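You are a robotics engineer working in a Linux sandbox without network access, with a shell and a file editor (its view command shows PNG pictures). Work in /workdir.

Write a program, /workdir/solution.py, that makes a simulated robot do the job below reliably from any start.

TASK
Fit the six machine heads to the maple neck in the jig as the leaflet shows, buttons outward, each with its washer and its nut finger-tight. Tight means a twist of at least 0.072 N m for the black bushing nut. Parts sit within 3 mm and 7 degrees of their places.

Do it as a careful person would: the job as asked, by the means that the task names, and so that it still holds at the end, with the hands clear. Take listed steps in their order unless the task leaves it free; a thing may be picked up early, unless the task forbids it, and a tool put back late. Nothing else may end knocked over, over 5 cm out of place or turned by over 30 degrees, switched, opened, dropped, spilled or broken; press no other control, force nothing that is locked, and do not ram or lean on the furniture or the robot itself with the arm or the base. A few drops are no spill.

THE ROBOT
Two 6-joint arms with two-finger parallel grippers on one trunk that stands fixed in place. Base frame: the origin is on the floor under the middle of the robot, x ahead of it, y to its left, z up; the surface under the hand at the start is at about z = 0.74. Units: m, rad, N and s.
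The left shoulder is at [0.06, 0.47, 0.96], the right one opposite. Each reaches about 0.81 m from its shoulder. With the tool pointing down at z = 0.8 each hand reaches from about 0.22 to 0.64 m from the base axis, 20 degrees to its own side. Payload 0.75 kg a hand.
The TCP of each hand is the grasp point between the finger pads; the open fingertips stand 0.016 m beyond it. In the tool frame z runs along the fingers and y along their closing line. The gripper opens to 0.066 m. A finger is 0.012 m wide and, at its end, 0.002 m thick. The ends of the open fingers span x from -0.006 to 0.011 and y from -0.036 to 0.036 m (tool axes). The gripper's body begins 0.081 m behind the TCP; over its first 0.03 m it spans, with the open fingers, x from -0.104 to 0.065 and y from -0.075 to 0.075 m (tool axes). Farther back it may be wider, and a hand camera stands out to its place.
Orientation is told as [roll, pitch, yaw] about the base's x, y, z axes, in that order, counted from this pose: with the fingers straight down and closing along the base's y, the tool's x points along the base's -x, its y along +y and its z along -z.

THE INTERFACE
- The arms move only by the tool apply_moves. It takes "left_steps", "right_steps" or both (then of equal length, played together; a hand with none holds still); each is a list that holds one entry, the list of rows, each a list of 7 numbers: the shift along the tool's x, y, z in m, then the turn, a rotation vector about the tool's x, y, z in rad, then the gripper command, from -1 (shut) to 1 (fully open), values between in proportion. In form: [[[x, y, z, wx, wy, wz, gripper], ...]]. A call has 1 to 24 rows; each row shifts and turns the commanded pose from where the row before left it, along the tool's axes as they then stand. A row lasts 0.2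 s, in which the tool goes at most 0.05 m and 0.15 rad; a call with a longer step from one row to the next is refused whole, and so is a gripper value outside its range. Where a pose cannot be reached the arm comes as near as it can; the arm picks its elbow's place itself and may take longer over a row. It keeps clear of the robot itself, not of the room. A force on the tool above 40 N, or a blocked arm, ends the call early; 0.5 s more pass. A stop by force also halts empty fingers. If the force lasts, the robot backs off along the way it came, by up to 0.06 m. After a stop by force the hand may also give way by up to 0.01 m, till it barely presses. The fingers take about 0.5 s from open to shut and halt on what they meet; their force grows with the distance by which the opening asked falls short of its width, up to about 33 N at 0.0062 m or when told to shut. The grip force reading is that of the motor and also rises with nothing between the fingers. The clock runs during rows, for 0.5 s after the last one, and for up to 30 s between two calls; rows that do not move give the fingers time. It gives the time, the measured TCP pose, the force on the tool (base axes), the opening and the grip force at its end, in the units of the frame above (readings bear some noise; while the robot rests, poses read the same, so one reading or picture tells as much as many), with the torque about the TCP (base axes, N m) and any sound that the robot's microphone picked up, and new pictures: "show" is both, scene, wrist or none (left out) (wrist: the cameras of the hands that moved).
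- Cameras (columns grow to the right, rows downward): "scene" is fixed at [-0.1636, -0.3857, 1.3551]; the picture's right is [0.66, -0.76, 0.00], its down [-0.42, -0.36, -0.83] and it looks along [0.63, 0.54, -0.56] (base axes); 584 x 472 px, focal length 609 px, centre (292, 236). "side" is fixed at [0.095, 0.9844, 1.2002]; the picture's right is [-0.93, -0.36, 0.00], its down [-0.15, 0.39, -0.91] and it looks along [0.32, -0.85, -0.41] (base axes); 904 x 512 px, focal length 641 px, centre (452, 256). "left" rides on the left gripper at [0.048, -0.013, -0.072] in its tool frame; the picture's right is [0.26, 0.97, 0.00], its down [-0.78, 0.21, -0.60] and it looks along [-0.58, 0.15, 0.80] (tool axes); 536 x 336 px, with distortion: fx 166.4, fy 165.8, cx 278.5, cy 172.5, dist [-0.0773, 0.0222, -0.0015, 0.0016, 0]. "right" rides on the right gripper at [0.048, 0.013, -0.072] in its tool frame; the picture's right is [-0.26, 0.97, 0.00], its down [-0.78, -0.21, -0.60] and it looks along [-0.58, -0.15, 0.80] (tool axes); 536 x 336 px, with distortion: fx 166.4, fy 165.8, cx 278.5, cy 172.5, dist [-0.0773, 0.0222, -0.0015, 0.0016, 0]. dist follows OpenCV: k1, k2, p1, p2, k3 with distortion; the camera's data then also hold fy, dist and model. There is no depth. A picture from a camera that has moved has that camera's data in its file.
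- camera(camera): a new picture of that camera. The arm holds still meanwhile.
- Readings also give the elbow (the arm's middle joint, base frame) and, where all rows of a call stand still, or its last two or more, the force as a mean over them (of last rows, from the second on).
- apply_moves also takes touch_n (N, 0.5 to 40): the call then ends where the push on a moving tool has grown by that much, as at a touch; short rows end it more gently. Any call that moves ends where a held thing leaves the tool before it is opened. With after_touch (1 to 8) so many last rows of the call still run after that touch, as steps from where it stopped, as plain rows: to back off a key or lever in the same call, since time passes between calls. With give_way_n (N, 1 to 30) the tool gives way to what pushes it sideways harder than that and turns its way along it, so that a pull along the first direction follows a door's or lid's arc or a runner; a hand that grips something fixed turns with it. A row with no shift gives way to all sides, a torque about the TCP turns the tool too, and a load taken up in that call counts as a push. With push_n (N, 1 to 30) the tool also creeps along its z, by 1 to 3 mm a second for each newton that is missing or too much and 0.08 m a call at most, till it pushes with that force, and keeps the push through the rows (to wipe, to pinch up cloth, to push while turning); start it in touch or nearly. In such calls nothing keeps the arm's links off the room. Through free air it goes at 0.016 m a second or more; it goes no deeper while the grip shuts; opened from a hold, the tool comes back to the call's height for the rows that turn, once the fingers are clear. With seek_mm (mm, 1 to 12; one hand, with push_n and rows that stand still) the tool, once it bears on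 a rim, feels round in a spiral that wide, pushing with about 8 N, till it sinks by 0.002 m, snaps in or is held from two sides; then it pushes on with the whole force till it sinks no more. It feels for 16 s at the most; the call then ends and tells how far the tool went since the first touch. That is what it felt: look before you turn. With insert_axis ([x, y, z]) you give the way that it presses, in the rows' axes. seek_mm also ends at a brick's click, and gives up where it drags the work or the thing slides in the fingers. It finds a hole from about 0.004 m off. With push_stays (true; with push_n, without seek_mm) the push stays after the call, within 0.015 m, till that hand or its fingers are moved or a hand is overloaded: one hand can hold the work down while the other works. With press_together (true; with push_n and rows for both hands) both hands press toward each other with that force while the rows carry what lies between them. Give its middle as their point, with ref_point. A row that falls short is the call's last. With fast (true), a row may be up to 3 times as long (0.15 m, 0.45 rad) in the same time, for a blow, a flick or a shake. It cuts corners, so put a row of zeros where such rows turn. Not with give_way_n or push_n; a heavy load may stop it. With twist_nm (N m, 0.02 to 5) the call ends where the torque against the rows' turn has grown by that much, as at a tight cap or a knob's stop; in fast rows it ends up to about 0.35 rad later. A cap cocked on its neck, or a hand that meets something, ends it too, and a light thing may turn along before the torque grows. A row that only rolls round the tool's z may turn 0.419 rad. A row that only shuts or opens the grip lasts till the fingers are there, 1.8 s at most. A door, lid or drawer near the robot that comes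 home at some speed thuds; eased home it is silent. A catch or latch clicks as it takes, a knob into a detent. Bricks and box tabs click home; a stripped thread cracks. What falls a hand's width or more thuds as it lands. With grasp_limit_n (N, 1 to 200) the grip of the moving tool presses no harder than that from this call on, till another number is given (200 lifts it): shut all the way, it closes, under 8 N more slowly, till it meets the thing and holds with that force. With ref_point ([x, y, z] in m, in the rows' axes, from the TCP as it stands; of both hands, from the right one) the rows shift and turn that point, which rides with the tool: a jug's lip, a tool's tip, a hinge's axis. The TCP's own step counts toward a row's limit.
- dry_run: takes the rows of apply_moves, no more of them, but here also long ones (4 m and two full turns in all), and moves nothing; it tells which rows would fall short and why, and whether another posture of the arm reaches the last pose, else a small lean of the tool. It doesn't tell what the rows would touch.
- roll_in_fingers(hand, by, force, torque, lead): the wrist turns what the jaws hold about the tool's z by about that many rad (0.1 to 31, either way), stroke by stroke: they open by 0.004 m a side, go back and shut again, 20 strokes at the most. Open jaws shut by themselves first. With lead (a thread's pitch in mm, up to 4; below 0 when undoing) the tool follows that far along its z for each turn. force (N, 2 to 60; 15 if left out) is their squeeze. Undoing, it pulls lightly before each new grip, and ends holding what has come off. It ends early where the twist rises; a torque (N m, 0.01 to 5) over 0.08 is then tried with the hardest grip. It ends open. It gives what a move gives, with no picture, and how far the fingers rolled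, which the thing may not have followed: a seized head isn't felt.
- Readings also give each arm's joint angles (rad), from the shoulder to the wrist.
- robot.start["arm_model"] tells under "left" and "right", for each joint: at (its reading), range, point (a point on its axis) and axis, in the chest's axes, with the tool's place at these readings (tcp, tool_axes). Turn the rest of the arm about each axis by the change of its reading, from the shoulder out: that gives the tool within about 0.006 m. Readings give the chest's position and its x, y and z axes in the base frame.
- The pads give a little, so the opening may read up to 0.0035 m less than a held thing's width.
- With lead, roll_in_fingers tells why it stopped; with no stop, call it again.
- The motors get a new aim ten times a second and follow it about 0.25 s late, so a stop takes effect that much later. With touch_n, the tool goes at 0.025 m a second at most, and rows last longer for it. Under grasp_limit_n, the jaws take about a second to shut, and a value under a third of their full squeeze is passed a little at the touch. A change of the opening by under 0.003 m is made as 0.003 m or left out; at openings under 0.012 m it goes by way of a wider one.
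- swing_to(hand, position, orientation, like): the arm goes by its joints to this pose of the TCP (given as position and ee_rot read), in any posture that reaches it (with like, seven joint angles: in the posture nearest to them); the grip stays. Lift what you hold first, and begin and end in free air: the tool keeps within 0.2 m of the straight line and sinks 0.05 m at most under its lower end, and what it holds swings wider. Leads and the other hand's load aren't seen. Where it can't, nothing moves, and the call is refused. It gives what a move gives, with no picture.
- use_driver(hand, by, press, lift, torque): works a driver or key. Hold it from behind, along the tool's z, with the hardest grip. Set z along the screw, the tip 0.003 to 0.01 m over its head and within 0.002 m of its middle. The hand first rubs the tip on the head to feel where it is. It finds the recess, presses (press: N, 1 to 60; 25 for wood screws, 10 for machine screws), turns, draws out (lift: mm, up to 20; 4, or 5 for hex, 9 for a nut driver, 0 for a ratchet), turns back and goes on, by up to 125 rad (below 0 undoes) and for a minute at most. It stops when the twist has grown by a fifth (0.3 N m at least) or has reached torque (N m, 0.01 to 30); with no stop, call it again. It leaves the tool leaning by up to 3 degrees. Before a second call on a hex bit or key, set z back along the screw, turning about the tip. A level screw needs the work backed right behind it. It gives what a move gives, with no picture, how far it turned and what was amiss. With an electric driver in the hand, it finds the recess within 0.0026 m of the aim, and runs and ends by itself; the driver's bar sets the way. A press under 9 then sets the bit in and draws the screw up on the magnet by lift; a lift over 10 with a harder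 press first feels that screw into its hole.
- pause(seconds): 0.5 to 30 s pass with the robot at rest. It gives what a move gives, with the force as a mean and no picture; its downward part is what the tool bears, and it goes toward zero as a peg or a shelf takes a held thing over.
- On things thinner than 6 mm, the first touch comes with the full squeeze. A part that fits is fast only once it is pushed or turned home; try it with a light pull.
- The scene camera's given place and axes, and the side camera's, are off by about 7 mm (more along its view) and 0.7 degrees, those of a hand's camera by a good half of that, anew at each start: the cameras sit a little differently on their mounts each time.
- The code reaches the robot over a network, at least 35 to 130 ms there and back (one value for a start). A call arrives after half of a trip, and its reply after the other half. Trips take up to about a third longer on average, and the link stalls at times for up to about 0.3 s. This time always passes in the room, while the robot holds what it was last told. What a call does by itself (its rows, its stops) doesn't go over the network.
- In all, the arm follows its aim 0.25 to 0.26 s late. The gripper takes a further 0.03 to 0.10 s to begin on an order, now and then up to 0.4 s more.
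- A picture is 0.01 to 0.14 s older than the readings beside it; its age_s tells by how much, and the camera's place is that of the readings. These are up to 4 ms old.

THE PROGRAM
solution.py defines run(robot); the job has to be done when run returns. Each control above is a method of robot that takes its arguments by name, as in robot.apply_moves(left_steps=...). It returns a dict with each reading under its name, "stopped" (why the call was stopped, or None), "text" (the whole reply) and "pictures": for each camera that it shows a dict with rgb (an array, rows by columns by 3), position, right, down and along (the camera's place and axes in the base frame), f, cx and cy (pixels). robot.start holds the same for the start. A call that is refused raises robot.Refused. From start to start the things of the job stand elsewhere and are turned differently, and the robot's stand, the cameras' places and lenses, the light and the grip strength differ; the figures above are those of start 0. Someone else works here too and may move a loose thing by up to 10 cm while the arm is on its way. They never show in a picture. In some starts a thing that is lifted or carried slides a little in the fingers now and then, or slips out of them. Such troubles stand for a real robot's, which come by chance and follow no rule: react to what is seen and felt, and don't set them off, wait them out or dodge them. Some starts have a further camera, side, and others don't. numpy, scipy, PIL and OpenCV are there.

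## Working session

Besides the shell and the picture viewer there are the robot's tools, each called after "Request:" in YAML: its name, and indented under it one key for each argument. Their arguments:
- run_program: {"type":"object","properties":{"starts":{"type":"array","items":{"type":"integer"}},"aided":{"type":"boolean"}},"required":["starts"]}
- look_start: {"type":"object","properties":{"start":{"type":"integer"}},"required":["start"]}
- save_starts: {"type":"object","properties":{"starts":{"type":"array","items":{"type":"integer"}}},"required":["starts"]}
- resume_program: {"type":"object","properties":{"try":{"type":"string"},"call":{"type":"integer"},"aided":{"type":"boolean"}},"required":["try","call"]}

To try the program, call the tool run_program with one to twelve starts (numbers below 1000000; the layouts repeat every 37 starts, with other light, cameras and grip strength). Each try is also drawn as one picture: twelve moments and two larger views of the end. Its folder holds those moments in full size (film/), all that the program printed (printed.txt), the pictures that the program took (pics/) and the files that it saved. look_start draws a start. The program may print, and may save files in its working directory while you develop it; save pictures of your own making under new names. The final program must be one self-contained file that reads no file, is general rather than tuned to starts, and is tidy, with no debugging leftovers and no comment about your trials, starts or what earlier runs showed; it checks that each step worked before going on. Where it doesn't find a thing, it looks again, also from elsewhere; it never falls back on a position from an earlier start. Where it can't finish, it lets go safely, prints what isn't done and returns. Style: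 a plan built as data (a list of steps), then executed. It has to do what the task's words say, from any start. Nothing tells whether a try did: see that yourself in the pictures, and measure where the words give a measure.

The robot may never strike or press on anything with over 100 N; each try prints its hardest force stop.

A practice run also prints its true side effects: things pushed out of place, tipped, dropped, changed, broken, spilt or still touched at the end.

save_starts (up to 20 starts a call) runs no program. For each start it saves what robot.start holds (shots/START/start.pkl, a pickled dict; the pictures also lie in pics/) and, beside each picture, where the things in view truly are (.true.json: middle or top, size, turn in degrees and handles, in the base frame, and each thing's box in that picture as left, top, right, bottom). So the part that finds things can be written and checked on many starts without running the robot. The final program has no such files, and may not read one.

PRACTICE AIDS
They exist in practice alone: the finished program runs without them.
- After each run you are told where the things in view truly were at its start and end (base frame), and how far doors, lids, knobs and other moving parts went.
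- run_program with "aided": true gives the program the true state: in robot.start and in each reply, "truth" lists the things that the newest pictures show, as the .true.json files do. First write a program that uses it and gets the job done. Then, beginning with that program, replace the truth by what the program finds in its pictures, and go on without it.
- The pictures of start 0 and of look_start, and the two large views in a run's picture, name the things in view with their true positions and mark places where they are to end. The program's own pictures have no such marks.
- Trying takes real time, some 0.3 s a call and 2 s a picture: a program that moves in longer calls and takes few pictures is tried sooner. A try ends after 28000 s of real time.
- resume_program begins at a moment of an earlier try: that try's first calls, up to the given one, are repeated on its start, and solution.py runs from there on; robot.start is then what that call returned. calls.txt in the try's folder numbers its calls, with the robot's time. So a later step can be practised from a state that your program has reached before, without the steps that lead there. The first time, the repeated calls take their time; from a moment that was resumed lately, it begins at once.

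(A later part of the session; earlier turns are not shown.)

```bash
cd /workdir && wc -l src/*.py && cat src/g_job.py
```

```text
   126 src/a_base.py
   294 src/b_arm.py
   235 src/c_view.py
   326 src/d_parts.py
    88 src/d_partsneck.py
   129 src/e_cell.py
   284 src/f_plan.py
   500 src/g_job.py
   185 src/h_neck.py
   157 src/i_posts.py
    53 src/j_run.py
  2377 total

# ------------------------------------------------------------------------------------ finding and carrying

SEATS = [frame(pocket - np.sign(pocket[0]) * np.array([2 * MM, 0, 0]) + POCKET_FLOOR * UP, rot_z(0.0 if pocket[0] > 0 else np.pi))
         for pocket in POCKETS]
POSTS = [seat[:3, 3] * [1, 1, 0] for seat in SEATS]
NECK_HOME = frame(REST_TOP * UP)
MISSEATED = [*[frame(4 * MM * UP, rot_z(yaw)) for yaw in np.arange(-20, 21, 5) * DEG],
             *[frame(2 * MM * UP + 1.5 * MM * along(way), rot(-lean * along(way + np.pi / 2)))
               for way in np.arange(8) * np.pi / 4 for lean in (0.15, 0.25)]]
SURVEY = [(-0.13, 0.6), (-0.13, 0.44), (0.05, 0.4), (-0.13, 0.28), (0.05, 0.18),
          (-0.13, 0.12), (-0.13, -0.02), (-0.13, -0.14), (0.06, -0.12)]
LOOKS_ROUND = [[(0.0, 0.0, -0.5), (0.0, 0.0, 0.5)],                             # rounds of looks: x, y and the camera's swing
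               [(0.0, -0.07, 0.0), (0.0, 0.07, 0.0), (-0.06, 0.0, 0.0)],
               [(0.06, 0.0, -1.0), (0.0, 0.0, 1.1)]]
BENCH_X, BENCH_Y = np.arange(-0.25, 0.17, 1.25 * MM), np.arange(-0.23, 0.69, 1.25 * MM)
SPOTS = [np.array([x, y, 0.0]) for x in (-0.13, -0.115, -0.1) for y in np.arange(-0.15, 0.4, 0.015)]
RELAY_PRICE, KERB_X, NECK_SIDE = 3.0, -0.1, 0.058
TOUCH, PUSH = 3.0, 4.5      # N
NUT_OPENING, TIGHTENING_GRIP = 23 * MM, 27
ACROSS_FLATS, RIDE = 13.3 * MM, 0.55 * MM       # the opening on a nut's flats, and how it grows once the nut resists


def blocks_of(part):
    return [apply(part.pose, piece.corners) for piece in part.kind.pieces if not piece.hole]


def footprint(kind, pose):
    return np.vstack(blocks_of(Part(kind, pose))) * [1, 1, 0]


def tilt_index(pose):
    return np.abs(TILTS - np.arccos(min(1.0, -pose[2, 2]))).argmin()


class Job(Cell):
    """What is known of the parts, and the steps that fit them."""

    def __init__(self, robot):
        super().__init__(robot)
        self.loose, self.fitted, self.neck = [], {}, None
        self.hand = None            # the arm that holds a small part, the part and its pose in the fingers
        self.trail = []             # the way that the hand has come with the neck
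        self.failed_grips = []      # their places and headings
        self.misses = []            # places where a part was expected in vain
        self.approaches = {}        # by the number of fitted parts: the arms and headings with which the next one was brought
        self.taken_spots = []       # spots where something may lie unseen
        self.doubts = 0             # above zero while the heads in the plate need another look
        self.counts = Counter()

    def count(self, *what):
        """How often `what` has come up, this time included."""
        self.counts[what] += 1
        return self.counts[what]

    def ground(self, *without, more=()):
        trunk = apply(self.arms[0].base, slab(-0.1, 0.175, -0.7, 0.7, 0.84))
        parts = [part for part in [*self.loose, *self.fitted.values(), self.neck, *more] if part and part not in without]
        return Ground(FIXTURES + [trunk] + [block for part in parts for block in blocks_of(part)])

    def lacking(self, kind, loose=None):
        return len(POSTS) - sum(part.kind is kind for part in [*(self.loose if loose is None else loose), *self.fitted.values()])

    def loose_in(self, views, ys, keen=True):
        def new(part):
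            disproved = part.quality < 0.92 and sum(apart(part.place, place) < 0.012 for place in self.misses) > 3
            return not disproved and all(apart(part.place, done.place) > 0.011 for done in self.fitted.values())

        def lacking(upright):
            return [kind for kind in KINDS if self.lacking(kind, distinct([*filter(new, upright), *self.loose])) > 0]

        return list(filter(new, find_parts(views, BENCH_X, ys, self.ground(*self.loose, *self.fitted.values()), keen, lacking)))

    def note(self, parts):
        """Keep the best sightings, and no more of a kind than there can be."""
        self.loose = []
        for part in distinct(parts):
            self.loose += [part] * (self.lacking(part.kind) > 0)

    def survey(self, kinds=KINDS):
        """Look over the bench, and again from elsewhere while parts of these kinds are lacking."""
        views, self.views, self.loose = self.views, [], []
        aside = 0.3 * (self.count("survey") % 3 - 1)
        for shift, swing in ((0.0, 0.0), (0.07, 0.6), (-0.04, -0.6)):
            views += [self.look_at([x, y + shift, 0], swing=swing + aside) for x, y in SURVEY + [(0.0, 0.0)] * bool(self.fitted)]
            if self.neck is None:
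                self.find_neck(views)
            self.note(self.loose_in(views, BENCH_Y, keen=swing != 0 or bool(self.fitted)) + self.loose)
            log('survey', [self.lacking(kind) for kind in (HEAD, WASHER, NUT)], [(p.kind.name[-4:], mm(p.place), round(p.quality, 2), 'leans' * int(p.leans)) for p in self.loose if p.quality < 0.9 or p.leans or p.floor])
            dump_views(views)
            if all(self.lacking(kind) <= 0 for kind in kinds):
                return

    def look_round(self, place):
        """Look again at the bench round `place`, and from elsewhere while parts are lacking; what is seen replaces what was known."""
        self.loose, views = [part for part in self.loose if apart(part.place, place) > 0.05], []
        for looks in LOOKS_ROUND:
            views += [self.look_at(np.clip(place + [x, y, 0], [-0.15, -0.14, 0], [0.06, 0.6, 0]), swing=swing) for x, y, swing in looks]
            seen = self.loose_in(views, BENCH_Y[np.abs(BENCH_Y - place[1]) < 0.2])
            self.note(seen + [part for part in self.loose if not any(covers(other, part.place) for other in seen)])
            log('looked round', mm(place), [self.lacking(kind) for kind in (HEAD, WASHER, NUT)], [(p.kind.name[-4:], mm(p.place), round(p.quality, 2), 'leans' * int(p.leans)) for p in seen if apart(p.place, place) < 0.05 or p.quality < 0.9])
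            if all(self.lacking(kind) <= 0 for kind in KINDS):
                return
        self.taken_spots.append(place)

    def free_spots(self, kind, ground, count=6):
        """Clear places on the bench that both hands reach well."""
        def cost(spot):
            taken = any(apart(spot, other) < 0.04 for other in self.taken_spots)
            return max(np.linalg.norm(spot - arm.root) for arm in self.arms) + 0.05 * min(ground.crowding(spot + room), 99) + 2.0 * taken

        room, chosen = np.vstack([prism(ring(radius), 0) for radius in (0, 8, 15, 22 if kind is HEAD else 18)]), []
        for spot in sorted(SPOTS, key=cost):
            if all(apart(spot, other) > 0.028 for other in chosen) and (cost(spot) < 2.0 or not chosen):
                chosen.append(spot)
        return chosen[:count]

    def ways_to_take(self, parts):
        """The costs of all grips, by arm and part; those that have failed before cost more."""
        taking = {(arm, part): taking_costs(arm, part, ground) for part in parts for ground in [self.ground(part)] for arm in self.arms}
        for ((_, part), costs), (place, heading) in itertools.product(taking.items(), self.failed_grips):
            costs += (apart(part.place, place) < 0.012) * (1.0 + 2.0 * (np.abs(wrap(HEADINGS - heading)) < 25 * DEG))
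        return taking

    def relays(self, kind, taking, target=None, leaving=None):
        """Carries to free spots, with the cost of getting the part from there to `target` counted in."""
        ground = self.ground()
        for spot in self.free_spots(kind, ground):
            there = {arm: grip_costs(arm, kind, spot, ground) for arm in self.arms}
            for yaw in HEADINGS[::2] if kind is HEAD else [0.0]:
                laid = Part(kind, frame(spot, rot_z(yaw)))
                onward = cheapest([best_carry(arm, laid, there[arm], target, leaving[arm]) for arm in self.arms]).cost if leaving else 0.0
                first = cheapest([best_carry(arm, part, costs, laid.pose, there[arm]) for (arm, part), costs in taking.items()])
                yield first._replace(cost=first.cost + onward + RELAY_PRICE + ground.crowding(footprint(kind, laid.pose)))

    def plan_carry(self, kind, target, leaving):
        """The best way to get a loose part to `target`; it may first lead to a spot where the part is handed over or turned."""
        searches = 1 if any(part.kind is kind for part in self.loose) else 4
        if self.lacking(kind) > 0 and self.count("search", len(self.fitted)) <= searches:
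            self.survey([kind])
        while (fallen := [part for part in self.loose if part.kind is kind and part.leans]) and self.count("ease", len(self.fitted)) <= 6:
            self.ease(fallen[0])
        parts = [part for part in self.loose if part.kind is kind and not part.leans]
        taking = self.ways_to_take([part for part in parts if part.floor > RAIL_TOP + 2 * MM] or parts)
        options = [Carry(np.inf, *[None] * 6)]
        options += [best_carry(arm, part, costs, target, leaving[arm])
                    for (arm, part), costs in taking.items() if kind is not HEAD or not part.floor]
        if taking and cheapest(options).cost > RELAY_PRICE + min(costs.min() for costs in leaving.values()) + 1.0:
            options += self.relays(kind, taking, target, leaving)
        carry = cheapest(options)
        if carry.cost == np.inf:
            if parts:
                self.ease(parts[0])
            else:
                self.loose = [part for part in self.loose if part.kind is not kind]
            raise Setback(f"no {kind.name} is found within reach")
        return carry

    def fetch(self, kind, target, leaving):
        """Pick up a part that is to go to the pose `target`; gives the axes that it is to have there. Ways tried before cost more."""
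        tried = self.approaches.setdefault(len(self.fitted), [])
        leaving = {arm: costs + 0.4 * sum((np.abs(wrap(HEADINGS - heading)) < 20 * DEG) * (hand is arm) for hand, heading in tried)
                   for arm, costs in leaving.items()}
        for _ in range(4):
            carry = self.plan_carry(kind, target, leaving)
            goal = self.pick_up(carry)
            if np.array_equal(carry.target, target[:3, 3]):
                tried.append((carry.arm, carry.heading + carry.turn))
                return goal[:3, :3]
            self.lay_down(goal)
        raise Setback(f"the {kind.name} does not come within reach")

    def make_room(self):
        """Move parts that the filled jig would shut in, or that the neck would sweep along, to free spots."""
        def shut_in(part):
            heads, neck = [Part(HEAD, seat) for seat in SEATS], Part(NECK, NECK_HOME)
            later = self.ground(part, more=heads) if part.kind is HEAD else self.ground(part, self.neck, more=heads + [neck])
            in_the_way = part.leans or part.kind is not HEAD and part.place[0] > NECK_SIDE
            return in_the_way or min(taking_costs(arm, part, later).min() for arm in self.arms) > 2.0

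        tried = []
        for _ in range(12):
            part = next((part for part in self.loose if part.place[0] > KERB_X + 0.01 and part not in tried and shut_in(part)), None)
            if part is None:
                return
            tried.append(part)
            taking = self.ways_to_take([part])
            if part.leans or part.kind is not HEAD and min(costs.min() for costs in taking.values()) > 5.0:
                self.ease(part)
            elif (carry := cheapest(self.relays(part.kind, taking))).cost < np.inf:
                self.lay_down(self.pick_up(carry))

    def drag(self, start, way, ground):
        """Hook a corner of the shut fingertips in at `start` and draw it along the level `way`."""
        arm, pose = best_hook(self.arms, ground, start, way)
        self.travel(arm, shifted(pose, HOVER * UP), opening=0.0)
        arm.move(shifted(pose, 0.016 * UP), stride=0.005)
        arm.swoop(shifted(pose, 5 * MM * UP), 8 * MM, MM)
        self.touch_down(arm, pose, arm.pose[2, 3] - pose[2, 3])
        arm.move(shifted(pose, way), stride=0.003, free=False, force=TOUCH)
        log('  dragged', mm(arm.pose[:3, 3] - pose[:3, 3] - way), np.round(arm.efforts(), 1))
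        self.rise(arm, 0.075)

    def draw_out(self, part):
        """Drag a washer or nut by its hole, or a head by its sleeve, to where it can be gripped."""
        def cost(way):
            track = np.vstack([footprint(part.kind, part.pose) + share * way for share in (0.3, 0.6, 1.0)])
            there = Part(part.kind, shifted(part.pose if part.kind is HEAD else frame(part.place), way), floor=part.floor)
            gripping = min(20.0, *(taking_costs(arm, there, ground).min() for arm in self.arms))
            askew = abs(along(part.yaw) @ unit(way)) if part.kind is HEAD else 1 - along(part.yaw) @ unit(way)
            return gripping + 20 * np.linalg.norm(way) + 10 * part.leans * askew + 50 * np.mean(ground.top(track) > part.floor + MM)

        ground = self.ground(part)
        way = min((reach * along(heading) for reach in (0.02, 0.032) for heading in HEADINGS[::4]), key=cost)
        hook = apply(part.pose, 17 * MM * UP) - 8 * MM * unit(way) if part.kind is HEAD else apply(part.pose, part.kind.height / 2 * UP)
        self.drag(hook, way, ground)
        self.look_round(part.place + way)

    def ease(self, part):
        """Bring a part that has tumbled, or is hard to get at, into a better position."""
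        cost, arm, costs = cheapest((costs.min(), arm, costs) for (arm, _), costs in self.ways_to_take([part]).items())
        if part.kind is HEAD and cost < np.inf:
            i, j = np.unravel_index(costs.argmin(), costs.shape)
            self.pick_up(Carry(cost, arm, part, TILTS[i], HEADINGS[j], 0.0, part.place))
            self.put_aside()
        else:
            self.draw_out(part)

    def relocate(self, part, view):
        _, pose = seek(view, part, 7 * MM, (-0.1, 0.0, 0.1) if part.kind.period else (0.0,))
        found = fit_part([view], Part(part.kind, pose, floor=part.floor), ON_BENCH * [1, 1, 0.2, 1, 1, 1])
        log('  hover', mm(found.place - part.place), round(found.quality, 2), tru(view.arm, part.kind.name, part.place))
        if found.quality < 0.5:
            self.misses += [part.place] * 2
            self.look_round(part.place)
            raise Setback(f"the {part.kind.name} is not where it was")
        part.pose, part.quality = found.pose, found.quality

    def touch_down(self, arm, goal, start=0.0, look=False):
        """Lower the fingertips toward `goal`, from `start` above it, until they come no lower; they keep bearing down."""
        arm.move(shifted(goal, start * UP), stride=0.002, free=False)
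        for _ in range(20):
            before = arm.pose[2, 3] - goal[2, 3]
            arm.press(TOUCH, shifted(goal, before * UP) if before > 3 * MM else None, look=look)
            log('  touch', mm(arm.pose[:3, 3] - goal[:3, 3]), np.round(arm.efforts(), 1))
            if arm.pose[2, 3] - goal[2, 3] > before - 0.6 * MM or before < -5 * MM:
                return

    def pick_up(self, carry):
        """Grip and lift the part; gives the pose that it is to have at the carry's target."""
        arm, part, yaw = carry.arm, carry.part, carry.part.yaw
        kind, grip = part.kind, GRIPS[part.kind.name]
        log('carry', kind.name, round(carry.cost, 1), arm.side, round(carry.tilt / DEG), round(carry.heading / DEG), round(wrap(carry.turn) / DEG), mm(part.place), mm(carry.target))
        flat = kind is not HEAD or part.leans

        def goal():
            if part.leans or kind is NUT:
                turn = wrap(part.yaw - carry.heading, np.pi if part.leans else kind.period)
            else:
                turn = (kind is HEAD) * wrap(part.yaw - yaw)
            return grip_pose(kind, foothold(part), carry.heading + turn, carry.tilt)

        self.failed_grips.append((part.place, carry.heading))
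        self.relocate(part, self.snap(arm, shifted(goal(), (HOVER + 8 * MM * (kind is HEAD)) * UP), grip.opening))
        for height in (HOVER - 8 * MM, 10 * MM, 4 * MM):
            arm.move(shifted(goal(), height * UP), stride=0.005)
        if flat:
            self.stand_astride(arm, part, goal)
        else:
            arm.move(goal(), stride=0.002, free=False)
        held = inverse(arm.pose) @ (frame(part.place * [1, 1, 0] + part.floor * UP, rot_z(part.yaw)) if kind is not HEAD else part.pose)
        width = arm.grip(0.0, force=grip.force)
        log('  gripped', mm(width), mm(held[:3, 3]), mm((inverse(arm.pose) @ part.pose)[:3, 3]))
        if abs(width - grip.width) > 2 * MM:
            arm.grip(grip.opening)
            self.misses.append(part.place)
            self.look_round(part.place)
            raise Setback(f"the fingers missed the {kind.name}")
        self.failed_grips.pop()
        self.loose.remove(part)
        self.hand = (arm, part, frame(held[:3, 3] * [1, 0, 1], held[:3, :3]))
        if not flat and not part.floor:
            arm.move(shifted(arm.pose, 15 * MM * UP), stride=0.005, rest=3, look=True)
            self.insist(arm.seen())
        return frame(carry.target, rot_z(carry.turn + (yaw if kind is HEAD else part.yaw + wrap(carry.heading - hand_heading(arm.pose)))))

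    def stand_astride(self, arm, part, goal):
        """Set the fingertips down on both sides of a flat part; `goal` gives their pose for the part as it is last seen."""
        for attempt in range(3):
            if attempt:
                arm.move(shifted(goal(), 5 * MM * UP), stride=0.003)
            arm.settle(shifted(goal(), 4 * MM * UP), across=1.0 * MM, height=2.5 * MM, turn=2 * DEG, tries=3)
            self.touch_down(arm, goal(), look=True)
            view = arm.seen()
            found = fit_part([view], part, ON_BENCH * [0.25, 0.25, 0.2, 1, 1, 0.2], (2, 1.5, 1), finger_blocks(view))
            log('  near', mm(found.place - part.place), round(found.quality, 2))
            if found.quality > 0.6:
                part.pose = found.pose
            miss = (inverse(goal()) @ arm.pose)[:3, 3]
            if abs(miss[0]) < 1.6 * MM * -goal()[2, 2] and abs(miss[1]) < 2.5 * MM and arm.pose[2, 3] < goal()[2, 3] + 1.5 * MM:
                return

    def holds(self):
        arm, part, _ = self.hand
        return arm.width > GRIPS[part.kind.name].width - 3.6 * MM

    def check_grip(self):
        if not self.holds():
            raise Setback(f"the {self.hand[1].kind.name} slipped out of the fingers")

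    def inspect(self, view):
        """Tells whether the view shows the held part well; if so, takes its pose in the fingers from there."""
        self.check_grip()
        arm, part, held = self.hand
        best = in_fingers(view, part.kind, held)
        log('  in hand', mm(rot_z(-hand_heading(view.tips)) @ (best.pose - view.tips @ held)[:3, 3]), np.round(rotvec(view.tips[:3, :3].T @ best.pose[:3, :3] @ held[:3, :3].T) / DEG), round(best.quality, 2), mm(arm.width), mm(best.place), tru(arm, part.kind.name, best.place))
        if best.quality > 0.52:
            seen = inverse(view.tips) @ best.pose
            self.hand = (arm, part, frame(seen[:3, 3], held[:3, :3]) if part.kind is WASHER else seen)
        return best.quality > 0.52

    def insist(self, view):
        """Have the held part taken afresh if it does not show well; where that does not help, the light is at fault."""
        if not self.inspect(view) and self.count("slid", len(self.fitted)) % 3:
            raise Setback(f"the {self.hand[1].kind.name} does not sit well in the fingers")

    def holding_at(self, pose, rise=0.0):
        """The fingertips' pose that has the held part `rise` above `pose`."""
        return shifted(pose @ inverse(self.hand[2]), rise * UP)

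    def carried(self):
        return self.hand[0].pose @ self.hand[2]

    def headroom(self, goal):
        """The least height at which the held part goes to the fingertip pose `goal`; it would roll or topple if it fell far."""
        (arm, part, held), ground = self.hand, self.ground()
        points = np.vstack([hand_points(0.02), *blocks_of(Part(part.kind, held))])
        for height in GRIPS[part.kind.name].lowest + np.array([0.03, 0.048, 0.076]):
            end = arm.solve(self.within_reach(arm, at_height(goal, height)))
            if end is not None:
                way = arm.arc(end, height)
                way = np.linspace([arm.q, *way[:-1]], way, 4).reshape(-1, 6)
                poses = [at_height(pose, max(height, pose[2, 3]) - 0.014) for pose in map(arm.pose_at, way)]
                if not any(ground.crowding(apply(pose, points)) for pose in poses):
                    return height
        return TRAVEL_HEIGHT

    def bring(self, pose):
        """Carry the held part to `pose`, keeping low as far as the jig's side; gives a view of it there."""
        arm, goal = self.hand[0], self.holding_at(pose)
        if self.carried()[0, 3] < KERB_X + 0.03 < pose[0, 3]:
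            kerb = frame([KERB_X, *goal[1:3, 3]], goal[:3, :3])
            kerb = at_height(kerb, self.headroom(kerb))
            if kerb[2, 3] < TRAVEL_HEIGHT and arm.solve(kerb) is not None:
                self.travel(arm, kerb, height=kerb[2, 3])
                self.check_grip()
        view = self.snap(arm, goal, height=self.headroom(goal))
        self.check_grip()
        return view

    def let_go(self, pose):
        self.check_grip()
        (arm, part, _), self.hand = self.hand, None
        arm.grip(GRIPS[part.kind.name].opening)
        return Part(part.kind, pose, 1.0)

    def lay_down(self, pose, wary=True):
        """Set the held part on the bench; where it may hang lower than known, the hand feels its way down."""
        arm, part, _ = self.hand
        self.taken_spots.append(pose[:3, 3])
        sure = self.inspect(self.bring(shifted(pose, (0.04 if part.kind is HEAD else 0.02) * UP)))
        clear = 0.03 if part.kind is HEAD and not sure else 6 * MM
        arm.move(self.holding_at(pose, clear + 2 * MM), stride=0.005)
        self.touch_down(arm, self.holding_at(pose), clear - 4 * MM)
        arm.follow([arm.q], free=False)
        rise = (self.carried() - pose)[2, 3]
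        if wary and rise > clear - 2 * MM:
            raise Setback(f"the {part.kind.name} does not come down on the bench")
        self.taken_spots.pop()
        self.loose.append(self.let_go(frame(self.carried()[:3, 3] * [1, 1, 0], rot_z(heading_of(self.carried()[:, 0])))))
        self.rise(arm, 0.075)
        if not sure or rise > 2.5 * MM or pose[2, 2] < np.cos(5 * DEG):
            self.look_round(pose[:3, 3])

    def put_aside(self):
        """Lay the held part on a free spot: about upright where the hand can tip it so far, or else so that the next grip can."""
        def cost(laid):
            tips = self.holding_at(laid.pose)
            total = min(grip_cost(arm, kind, tips, ground), 30 + strain(arm, tips)) + min(ground.crowding(footprint(kind, laid.pose)), 20)
            if laid.leans and kind is HEAD:
                onward = grip_pose(kind, foothold(laid), laid.yaw + np.pi, RIGHTING_TILT)
                return total + 15 + min(10, *(grip_cost(each, kind, onward, ground) for each in self.arms))
            return total + 8 * np.arccos(min(1.0, laid.pose[2, 2]))

        (arm, part, held), ground, kind = self.hand, self.ground(), self.hand[1].kind
        attitudes = [axes for tilt in np.arange(-36, 49, 6) * DEG if (axes := hand_axes(0.0, tilt) @ held[:3, :3])[2, 2] > np.cos(26 * DEG)]
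        options = itertools.product(self.free_spots(kind, ground), HEADINGS[::2], [*attitudes, part.pose[:3, :3]])
        laid = min((Part(kind, resting(kind, rot_z(yaw) @ axes, spot)) for spot, yaw, axes in options), key=cost)
        log('aside', mm(laid.place), round(cost(laid), 1), round(hand_heading(self.holding_at(laid.pose)) / DEG), round(np.arccos(min(1, laid.pose[2, 2])) / DEG))
        self.lay_down(laid.pose, wary=self.count("aside", part) < 3)

    def recover(self):
        """After a setback: put down what is held, let go of anything else, and look for what has fallen."""
        if self.trail:
            self.take_neck_back()
        if self.hand and self.holds():
            self.put_aside()
        for arm in self.arms:
            if not arm.opening:
                arm.grip(np.clip(arm.width + 0.012, NUT_OPENING, FULL_OPENING))
        if self.hand:
            (arm, part, _), self.hand = self.hand, None
            place = arm.pose[:3, 3]
            log('LOST', part.kind.name, mm(place), tru(arm, part.kind.name, place))
            self.doubts += part.kind is HEAD
            for index, post in enumerate(POSTS):
                if part.kind is not HEAD and apart(place, post) < 8 * MM:
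                    self.fitted.setdefault((part.kind.name, index), Part(part.kind, frame(post + THREAD_START * UP)))
            self.look_round(place)

    def stand_clear(self):
        for arm in sorted(self.arms, key=lambda arm: -arm.pose[2, 3]):
            arm.grip(max(arm.opening, NUT_OPENING))
            self.park(arm)

    # Machine heads.

    def sight_seat(self, seat, view):
        """See that the held head has not slid; gives the seat where the arm's readings have it."""
        arm, _, held = self.hand
        seat = shifted(seat, apply(inverse(self.register(view)), seat[:3, 3]) - seat[:3, 3])
        seen = fit_part([view], Part(HEAD_ON_PLATE, view.tips @ held), np.r_[[0.4 * MM] * 3, [0.01] * 3], (2, 1.5, 1), finger_blocks(view))
        log('  at seat', mm(seat[:3, 3]), round(seen.quality, 2), mm((inverse(view.tips) @ seen.pose - held)[:3, 3]), mm(arm.width), tru(arm, 'head', seen.place))
        if seen.quality < 0.25:
            raise Setback("the machine head has slid in the fingers")
        return seat

    def lower_head(self, seat):
        """Work the held head into its pocket, down to the floor."""
        def sunk():
            log('   ', mm(untwist(inverse(seat) @ self.carried()) * [1, 1, 1, .0573, .0573, .0573]), np.round(arm.efforts(), 1), tru(arm, 'head', seat[:3, 3]))
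            return self.carried()[2, 3] < seat[2, 3] + 1.3 * MM

        arm = self.hand[0]
        for radius, turn in ((2.0 * MM, 0.0), (2.0 * MM, 1.5 * DEG), (3.0 * MM, -1.5 * DEG)):
            aim = seat @ frame(axes=rot_z(turn))
            arm.move(self.holding_at(aim, 7.5 * MM), stride=0.004)
            arm.settle(self.holding_at(aim, 6.5 * MM), across=0.4 * MM, height=1.5 * MM, turn=0.7 * DEG, tries=10)
            sunk()
            arm.move(self.holding_at(aim, -0.5 * MM), stride=0.0015, free=False)
            if sunk():
                return
            drift = np.clip((self.carried() - aim)[:3, 3] * [1, 1, 0], -2.5 * MM, 2.5 * MM)
            arm.stir(self.holding_at(aim, -0.5 * MM), aim[:3, 3], spiral(radius) - drift)
            sunk()
            arm.move(self.holding_at(aim, -1.5 * MM), stride=0.002, free=False)
            if sunk():
                return
        raise Setback("the machine head does not go into its pocket")

    def check_heads(self):
        """Look at the plate with both hands; a head that is not down in its pocket counts as loose again."""
        swing = 0.5 * ((self.doubts % 3) - 1)
        views = [self.look_at(PLATE_TOP * UP, 0.17, swing, arm) for arm in sorted(self.arms, key=lambda arm: arm in self.parked)]
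        for view in views:
            self.register(view)

        def shows(model, seat):
            others = [block for head in self.fitted.values() if head.pose is not seat for block in blocks_of(head)]
            spread = np.r_[0.4 * MM, 0.4 * MM, 0.1 * MM, 0.003, 0.003, 0.02]
            quality = fit_part(views, Part(model, seat), spread, (2, 1.5, 1), others).quality
            log('  shows', model.name, mm(seat[:2, 3]), round(quality, 2), tru(views[-1].arm, 'head', seat[:3, 3] * [1.7, 1, 3])) if quality < 0.85 else 0
            return quality > 0.63

        amiss = [key for key, head in self.fitted.items() if not shows(HEAD_IN_POCKET, head.pose)]
        for key in amiss:
            seat = self.fitted[key].pose
            guesses = [(views, Part(HEAD_ON_PLATE, seat @ way)) for way in MISSEATED]
            head = best_of(guesses, np.r_[2 * MM, 2 * MM, MM, 0.04, 0.04, 0.1], 6 * MM)
            log('  amiss', key, mm(untwist(inverse(seat) @ head.pose)), round(head.quality, 2))
            if head.quality > SURE and (head.place[2] > POCKET_FLOOR + MM or head.pose[2, 2] < np.cos(4 * DEG)):
                del self.fitted[key]
                self.loose.append(Part(HEAD, head.pose, head.quality, head.place[2]))
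            elif shows(EMPTY_POCKET, seat):
                del self.fitted[key]
                self.look_round(seat[:3, 3])
        self.doubts = (self.doubts + 1) * bool(amiss)
        if amiss:
            raise Setback("a machine head does not sit in its pocket")

    def seat_head(self, rank):
        """The pockets are filled from the farthest to the nearest, so that no hand has to reach over a post."""
        index = sorted(range(len(SEATS)), key=lambda k: -np.linalg.norm(POSTS[k] - self.nearer(POSTS[k]).root))[rank]
        if (HEAD.name, index) not in self.fitted:
            seat, ground = SEATS[index], self.ground(*[part for part in self.loose if part.floor > RAIL_TOP + 2 * MM])
            self.fetch(HEAD, seat, {arm: grip_costs(arm, HEAD, seat[:3, 3], ground) for arm in self.arms})
            self.lower_head(self.sight_seat(seat, self.bring(shifted(seat, 0.032 * UP))))
            self.fitted[HEAD.name, index], self.doubts = self.let_go(seat), 1
        if self.doubts:
            self.check_heads()
```

```bash
cd /workdir && cat src/j_run.py && cat src/f_plan.py
```

```text
# ------------------------------------------------------------------------------------------------ the plan

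Step = namedtuple("Step", "stage what action arguments", defaults=((),))
PLACES = range(len(POSTS))
PLAN = [Step("jig", "find the jig", Job.find_jig),
        Step("jig", "calibrate the arms on the jig", Job.calibrate),
        Step("parts", "find the parts", Job.survey),
        Step("room", "make room round the jig", Job.make_room),
        Step("neck", "keep the neck off the plate", Job.uncover_heads),
        *[Step("neck", f"seat machine head {k + 1}", Job.seat_head, (k,)) for k in PLACES],
        Step("neck", "refine the calibration", Job.recalibrate),
        Step("neck", "lay the heel on its rest", Job.rest_heel),
        Step("neck", "lower the neck over the posts", Job.lower_neck),
        Step("neck", "align the neck", Job.align_neck),
        *[Step(f"washer {k + 1}", f"fit washer {k + 1}", Job.fit_washer, (k,)) for k in PLACES],
        *[Step(f"nut {k + 1}", f"{verb} nut {k + 1}", action, (k,))
          for k in PLACES for verb, action in (("start", Job.start_nut), ("tighten", Job.tighten_nut))]]
ATTEMPTS = 8


def attempt(job, what, action, *arguments):
    """Tells whether the action went through."""
    try:
        action(job, *arguments)
    except (Setback, job.robot.Refused, ValueError) as trouble:
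        print(f"{job.time:5.0f} s  {what}: {trouble}")
        return False
    print(f"{job.time:5.0f} s  {what}: done")
    return True


def carry_out(job, plan):
    """Go through the plan; after a setback, take it up again where that step's stage begins. Gives the steps left undone."""
    at, setbacks = 0, Counter()
    while at < len(plan):
        step = plan[at]
        if attempt(job, step.what, step.action, *step.arguments):
            at += 1
            continue
        setbacks[step.what] += 1
        if not any(attempt(job, "recover", Job.recover) for _ in range(3)) or setbacks[step.what] == ATTEMPTS:
            break
        at = [each.stage for each in plan].index(step.stage)
    return plan[at:]


def run(robot):
    job = Job(robot)
    undone = carry_out(job, PLAN)
    attempt(job, "stand clear", Job.stand_clear)
    print("Not done: " + ", ".join(step.what for step in undone) if undone else "All six machine heads are fitted.")

# ------------------------------------------------------------------------------------------ choosing grips

def slab(x0, x1, y0, y1, top):
    return np.array([[x, y, top] for x in (x0, x1) for y in (y0, y1)])


BOARD_TOP, POCKET_FLOOR, REST_TOP, REST_FRONT, REST_BACK = 8 * MM, 12 * MM, 24 * MM, 0.515, 0.56
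NUT_SEAT, THREAD_START, ROUND_POST, POST_TOP = 40 * MM, 46.2 * MM, 53.5 * MM, 59 * MM
BENCH_CORNER = (-0.218, -0.186)
FIXTURES = [slab(-0.043, 0.043, 0.07, 0.572, BOARD_TOP),       # the jig's board,
            slab(-0.051, 0.051, -0.077, 0.077, PLATE_TOP),     # its pocket plate
            slab(-0.041, 0.041, REST_FRONT, REST_BACK, REST_TOP),          # and its heel rest
            slab(-0.17, -0.16, -0.108, 0.186, RAIL_TOP),        # the rail along the bench's front
            slab(-0.25, 0.3, 0.695, 0.84, 0.04)]               # the parts of another job


class Ground:
    """How high things stand on the bench, widened by a narrow, a fair and a wide margin."""
    STEP, CORNER, SHAPE = 1.5 * MM, np.array([-0.5, -0.45]), (580, 880)
    MARGINS, PRICES = (1.5 * MM, 4.5 * MM, 9 * MM), (np.inf, 2.5, 0.6)

    def __init__(self, blocks):
        heights = np.zeros(self.SHAPE, np.float32)
        for block in sorted(blocks, key=lambda block: block[:, 2].max()):
            cv2.fillConvexPoly(heights, cv2.convexHull(self.cells(block)[:, ::-1].copy()), float(block[:, 2].max()))
        sizes = [2 * round(margin / self.STEP) + 1 for margin in self.MARGINS]
        self.levels = [heights] + [cv2.dilate(heights, cv2.getStructuringElement(cv2.MORPH_ELLIPSE, (size, size))) for size in sizes]

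    def cells(self, points):
        return np.clip(np.round((points[:, :2] - self.CORNER) / self.STEP), 0, np.array(self.SHAPE) - 1).astype(np.int32)

    def top(self, points, widened=0):
        return self.levels[widened][tuple(self.cells(np.atleast_2d(points)).T)]

    def bears(self, place):
        """Tells whether a part may lie flat at `place`."""
        lowest, highest = self.top(place + prism(ring(3, 6), 0)).min(), self.top(place, 1)[0]
        return (place[:2] > BENCH_CORNER).all() and lowest - MM < place[2] < highest + MM

    def props(self, place):
        """Tells whether there is a step at `place` that a part may lean on."""
        around = self.top(place + prism(ring(11), 0))
        return (np.abs(around - place[2]) < MM).any() and self.top(place, 3)[0] > place[2] + 3 * MM

    def crowding(self, points, floor=0.0):
        """The price of having the hand's `points` near things that stand out above `floor`."""
        cells = tuple(self.cells(points).T)
        for level, margin, price in zip(self.levels[1:], self.MARGINS, self.PRICES):
            if (level[cells] > np.maximum(floor + MM, points[:, 2] - min(0.6 * margin, 2.5 * MM))).any():
                return price
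        return 0.0


@functools.cache
def hand_points(*openings):
    """Points on the fingers, the gripper's body and the camera, in the frame of the fingertips."""
    points = [[x, y, -0.093] for x in np.linspace(-0.107, 0.063, 18) for y in np.linspace(-0.076, 0.076, 16)]
    points += [[0.055, y, -0.084] for y in np.linspace(-0.035, 0.035, 8)]
    points += [[-0.115, y, z] for y in np.linspace(-0.076, 0.076, 16) for z in (-0.11, -0.13, -0.15)]
    for opening, side, back in itertools.product(openings, (-1, 1), np.array([0, 3, 7, 12, 18, 25, 33, 42, 52, 64, 78]) * MM):
        a, b, c, d = finger_corners(opening, side, back)[4:]
        count = 3 + int(back / 0.012)
        points += [*np.linspace(a, b, count), *np.linspace(c, d, count), *np.linspace(a, c, count)[1:-1], *np.linspace(b, d, count)[1:-1]]
    return np.array(points)


Grip = namedtuple("Grip", "opening width force lowest")
GRIPS = {HEAD.name: Grip(24 * MM, 7.8 * MM, 200, 17 * MM),
         WASHER.name: Grip(27 * MM, 16.2 * MM, 12, 0.0),
         NUT.name: Grip(25 * MM, 13.3 * MM, 20, 0.0)}
NOTCH = 7.5 * DEG
HEADINGS, TILTS = np.arange(48) * NOTCH, np.arange(0, 55, 6) * DEG
TIP_HALF, RIGHTING_TILT, SAFE_TILT = 4.93 * MM, 40 * DEG, 50 * DEG     # leaning farther, the hand's camera comes near the bench


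def grip_pose(kind, place, heading, tilt):
    """The fingertips' pose for taking a part that stands at `place`. Flat parts are taken with the tips' low corners."""
    back = TIP_HALF * {HEAD.name: 0.0, NUT.name: min(1.0, tilt / (40 * DEG)), WASHER.name: min(1.0, tilt / (15 * DEG))}[kind.name]
    lift = GRIPS[kind.name].lowest + TIP_HALF * np.sin(tilt)
    return frame(place + lift * UP + back * np.cos(tilt) * along(heading), hand_axes(heading, tilt))


def strain(arm, pose, slack=0.0):
    """How badly the arm is placed for fine work at `pose`."""
    q = arm.solve(pose, slack)
    above = None if q is None else arm.solve(shifted(pose, HOVER * UP))
    if above is None:
        return np.inf
    elbow = 4 * max(0.0, 0.72 - q[2]) + 25 * max(0.0, BENT - q[2]) + 10 * max(0.0, BENT - above[2])
    shoulder = 8 * max(0.0, q[1] - 1.08) + 80 * max(0.0, q[1] - HIGHEST[1])
    wrist = 3 * max(0.0, 0.5 - q[4]) + 0.1 * abs(q[5]) + 0.1 * abs(q[3]) + 4 * max(0.0, abs(q[5]) - 2.7)
    return shoulder + elbow + wrist


def grip_cost(arm, kind, pose, ground, floor=0.0):
    """Only for a nut on its post may the joints go to the very ends of their ranges."""
    cost, grip = strain(arm, pose, 0.015 * (kind is NUT and floor > REST_TOP)), GRIPS[kind.name]
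    return cost if cost == np.inf else cost + ground.crowding(apply(pose, hand_points(grip.opening, grip.width)), floor)


def grip_costs(arm, kind, place, ground):
    """The cost of each tilt (rows) and heading (columns) of the hand at a part that stands at `place`."""
    if apart(place, arm.root) > 0.79:
        return np.full((len(TILTS), len(HEADINGS)), np.inf)
    costs = np.array([[grip_cost(arm, kind, grip_pose(kind, place, heading, tilt), ground, max(0.0, place[2])) for heading in HEADINGS]
                      for tilt in TILTS])
    return costs + (2.0 * TILTS ** 2 + 0.5 * TILTS + (TILTS > SAFE_TILT) * (1.0 if place[2] > REST_TOP else 10.0))[:, None]


def foothold(part):
    """The place for which the part's grip is planned; a machine head is taken by its sleeve, wherever that is."""
    lowest = GRIPS[part.kind.name].lowest
    if part.leans and part.kind is HEAD:
        return np.r_[apply(part.pose, SLEEVE)[:2], part.floor - lowest]
    return np.r_[apply(part.pose, lowest * UP)[:2], part.floor]


def taking_costs(arm, part, ground):
    """Like `grip_costs`. At a flat part both fingertips need something to stand on; a head on its side is gripped across its post."""
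    place, costs = foothold(part), grip_costs(arm, part.kind, foothold(part), ground)
    if part.kind is not HEAD:
        sideways = np.array([along(heading + np.pi / 2) for heading in HEADINGS]) * GRIPS[part.kind.name].opening / 2
        costs[:, np.minimum(ground.top(place + sideways, 1), ground.top(place - sideways, 1)) < part.floor - MM] += 6.0
        costs += (3.0 * (part.floor > 0) + 1.5 * (part.kind is WASHER)) * TILTS[:, None]
    elif part.leans:
        rights = (np.cos(HEADINGS - part.yaw) < 0) & (TILTS[:, None] >= RIGHTING_TILT)
        costs += np.where(np.abs(wrap(HEADINGS - part.yaw, np.pi)) <= NOTCH / 2 + 1e-9, 12.0 * ~rights, np.inf)
    return costs


Carry = namedtuple("Carry", "cost arm part tilt heading turn target")
Carry.__doc__ = "Take `part` with `arm` at this `tilt` and `heading`, `turn` the hand about the vertical and put the part at `target`."


def best_carry(arm, part, taking, target, leaving):
    """Join the costs of `taking` the part and of `leaving` it at the pose `target`; only a head has to keep to its yaw."""
    def turned(costs, angle):
        return np.maximum(*(np.roll(costs, -int(rounded_off(angle / NOTCH)), axis=1) for rounded_off in (np.floor, np.ceil)))

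    if part.kind is NUT:
        taking = np.where(np.abs(wrap(HEADINGS - part.yaw, NUT.period)) <= NOTCH / 2 + 1e-9, taking, np.inf)
    if part.kind is HEAD:
        turn = heading_of(target[:, 0]) - part.yaw
        costs, headings = np.hstack([taking + turned(leaving, turn), turned(taking, -turn) + leaving]), np.r_[HEADINGS, HEADINGS - turn]
    else:
        costs, headings = taking + leaving.min(1, keepdims=True), HEADINGS
    i, j = np.unravel_index(costs.argmin(), costs.shape)
    if part.kind is not HEAD:
        turn = HEADINGS[leaving[i].argmin()] - HEADINGS[j]
    return Carry(costs[i, j], arm, part, TILTS[i], headings[j], turn, target[:3, 3])


def best_hook(arms, ground, start, way):
    """The arm and the pose in which the low corner of the shut fingertips is best drawn from `start` along `way`."""
    def cost(arm, pose):
        return max(strain(arm, end) + min(ground.crowding(apply(end, hand_points(0.0)), RAIL_TOP), 10)
                   for end in (pose, shifted(pose, way)))

    price, *choice = cheapest((cost(arm, pose) + 2.0 * tilt ** 2 + 0.5 * along(heading) @ unit(way), arm, pose)
                              for arm, heading, tilt in itertools.product(arms, HEADINGS, TILTS[(TILTS > 20 * DEG) & (TILTS < SAFE_TILT)])
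                              for pose in [grip_pose(WASHER, start, heading, tilt)])
    if price == np.inf:
        raise Setback(f"no hand reaches {np.round(start, 3)}")
    log('hook', round(price, 1), choice[0].side, round(hand_heading(choice[1]) / DEG), tilt_index(choice[1]) * 6, mm(start), mm(way))
    return choice


TURNING_HEIGHT, NEARLY_HOME, LEAD = 43 * MM, NUT_SEAT + 0.7 * MM, MM / (2 * np.pi)
START_STEPS, STROKE_PRICES = (2, 4, 8, 12), {3: 7.5, 5: 5.0, 6: 4.0, 8: 2.0, 16: 1.0, 24: 0.7}     # lengths of strokes, in notches


def stroke_costs(costs, steps):
    """From the `costs` of single poses, those of clockwise strokes over so many `steps`, by the heading at which they start."""
    return np.max([np.roll(costs, step, axis=1) for step in range(steps + 1)], axis=0)


def to_flats(heading, nut):
    """How far a hand has to turn clockwise from `heading` to have the nut's flats between its fingers."""
    return (heading - nut.yaw + NOTCH) % NUT.period - NOTCH


@dataclass
class Strokes:
    """Clockwise strokes of `length` about the `post`, which start at `heading` with the hand leaning by `tilt`."""
    arm: Arm
    post: np.ndarray
    tilt: float
    heading: float
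    length: float

    def pose(self, nut, turn):
        height = NUT_SEAT + 2 * MM + max(0.0, nut.place[2] - NUT_SEAT) / 4
        return grip_pose(NUT, self.post + height * UP, self.heading - turn, self.tilt)

    def sweep(self, nut, end):
        """The poses from the hand's present turn to the turn `end`."""
        start = wrap(self.heading - self.length / 2 - hand_heading(self.arm.pose)) + self.length / 2
        return [self.pose(nut, turn) for turn in np.linspace(start, end, 2 + int(abs(end - start) / 0.099))[1:]]


def best_strokes(poses, post, nut):
    """The best strokes by each arm's costs of single `poses`. A nut that is nearly home is to be taken by its flats."""
    def costs(arm, steps):
        askew = (nut.place[2] < NEARLY_HOME) & (to_flats(HEADINGS, nut) > (steps - 3) * NOTCH)
        return stroke_costs(poses[arm], steps) + STROKE_PRICES[steps] + 10 * askew

    price, arm, steps = cheapest((costs(*option).min(), *option) for option in itertools.product(poses, STROKE_PRICES))
    if price == np.inf:
        raise Setback("the nut is out of reach")
    i, j = np.unravel_index(costs(arm, steps).argmin(), poses[arm].shape)
    log('strokes', round(price, 1), arm.side, steps * 7.5, round(TILTS[i] / DEG), round(HEADINGS[j] / DEG))
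    return Strokes(arm, post, TILTS[i], HEADINGS[j], steps * NOTCH)


def neck_hold(spot, pitch, roll):
    """The fingertips' pose on the neck, in its frame: leaning by `pitch` toward the headstock and by `roll` across."""
    height = max(9 * MM, 1.5 * MM + 32 * MM * np.sin(roll) + TIP_HALF * np.sin(pitch))
    return frame([(19 * MM - height) * np.tan(roll), spot, height], rot_y(-roll) @ hand_axes(-np.pi / 2, pitch))


def best_hold(arm, ground, spots, pitches, course):
    """The hold that suits all of the neck's `course`: (pose, where along the neck it is propped, whether it rises)."""
    def cost(spot, pitch, roll):
        hold, total = neck_hold(spot, pitch, roll), 0.5 * pitch + 6 * roll ** 2 + roll
        for pose, prop, rises in course:
            tips = pose @ hold
            q = arm.solve(tips)
            if q is None:
                return np.inf
            torque = 15 * wrist_reach(q) + borne(spot, prop) * np.hypot(*(tips[:3, 3] - arm.root)[:2])
            total += (min(strain(arm, tips), 6) + min(ground.crowding(apply(tips, hand_points(0.05))), 30)) / len(course)
            total += 2 * max(0.0, torque - (10.6 if rises else 11.6)) ** 2
        return total

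    options = itertools.product(spots, pitches * DEG, np.arange(0, 19, 3) * DEG)
    price, choice = min((cost(*option), option) for option in options)
    if price == np.inf:
        raise Setback("the neck is out of reach")
    log('hold', round(price, 2), choice[0], round(choice[1] / DEG), round(choice[2] / DEG))
    return neck_hold(*choice)


def borne(spot, prop):
    """The part of the neck's weight that a hand at `spot` bears while the neck is propped at `prop`."""
    return NECK_WEIGHT * (NECK_BALANCE - prop) / (spot - prop)


NECK_SHIFT, HEEL_LANE, OVER_POSTS = 0.12, 0.095, 0.076
HEADSTOCK_HOLDS = (0.17, 0.2, 0.23), np.arange(20, 41, 5)


def heel_course(neck):
    """The neck's way while its heel is drawn along the jig and laid on the rest; the headstock trails on the bench."""
    length = 0.6
    tip = apply(neck, [0, NECK_TIP, 0]) * [1, 1, 0]
    heel, end = apply(neck, [0, NECK_TIP + length, 0]) * [1, 1, 0], NECK_SHIFT + NECK_TIP + length - 0.012
    beside = max(heel[1], end - 0.035)
    course = [(neck, NECK_TIP, False)]
    for goal in np.array([[min(heel[0], HEEL_LANE + 0.02), heel[1], 0.008], [HEEL_LANE, beside, 0.010], [HEEL_LANE, beside, 0.048],
                          [-0.018, end, 0.048], [-0.018, end, 0.027]]):
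        for point in np.linspace(heel, goal, 12):
            tip = (point - length * unit(point - tip)) * [1, 1, 0]
        course.append((lying(tip, goal, NECK_TIP), NECK_TIP, goal[2] > 0.04))
        heel = goal
    return course


def headstock_course(neck):
    """The neck's way from beside the plate to over the posts, while its heel slides on the rest."""
    x, y, z = neck[:3, 3]
    prop = apply(neck, [0, (REST_BACK - y) / neck[1, 1], 0]) * [1, 1, 0] + REST_TOP * UP
    out = max(x, 0.094)
    return [(neck, REST_FRONT - y, False), (lying([out, y, z + 2 * MM], prop + 2 * MM * UP), REST_FRONT - y, False),
            (lying([out, y, OVER_POSTS], prop), REST_BACK - y, True), (lying([0, y, OVER_POSTS], prop), REST_BACK - y, True),
            (lying([0, 0, OVER_POSTS], [0, REST_BACK, REST_TOP]), REST_BACK, False)]


def aside_course(neck):
    """The way of a neck that lies on the posts, up and back to beside the plate."""
    prop = REST_BACK - neck[1, 3]
    lifted = lying(neck[:3, 3] * [1, 1, 0] + OVER_POSTS * UP, apply(neck, [0, prop, 0]))
    aside = lying([0.11, NECK_SHIFT, 4 * MM], [0, REST_BACK, REST_TOP])
    return [(neck, prop, False), (lifted, prop, True), *headstock_course(aside)[-2::-1]]
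```

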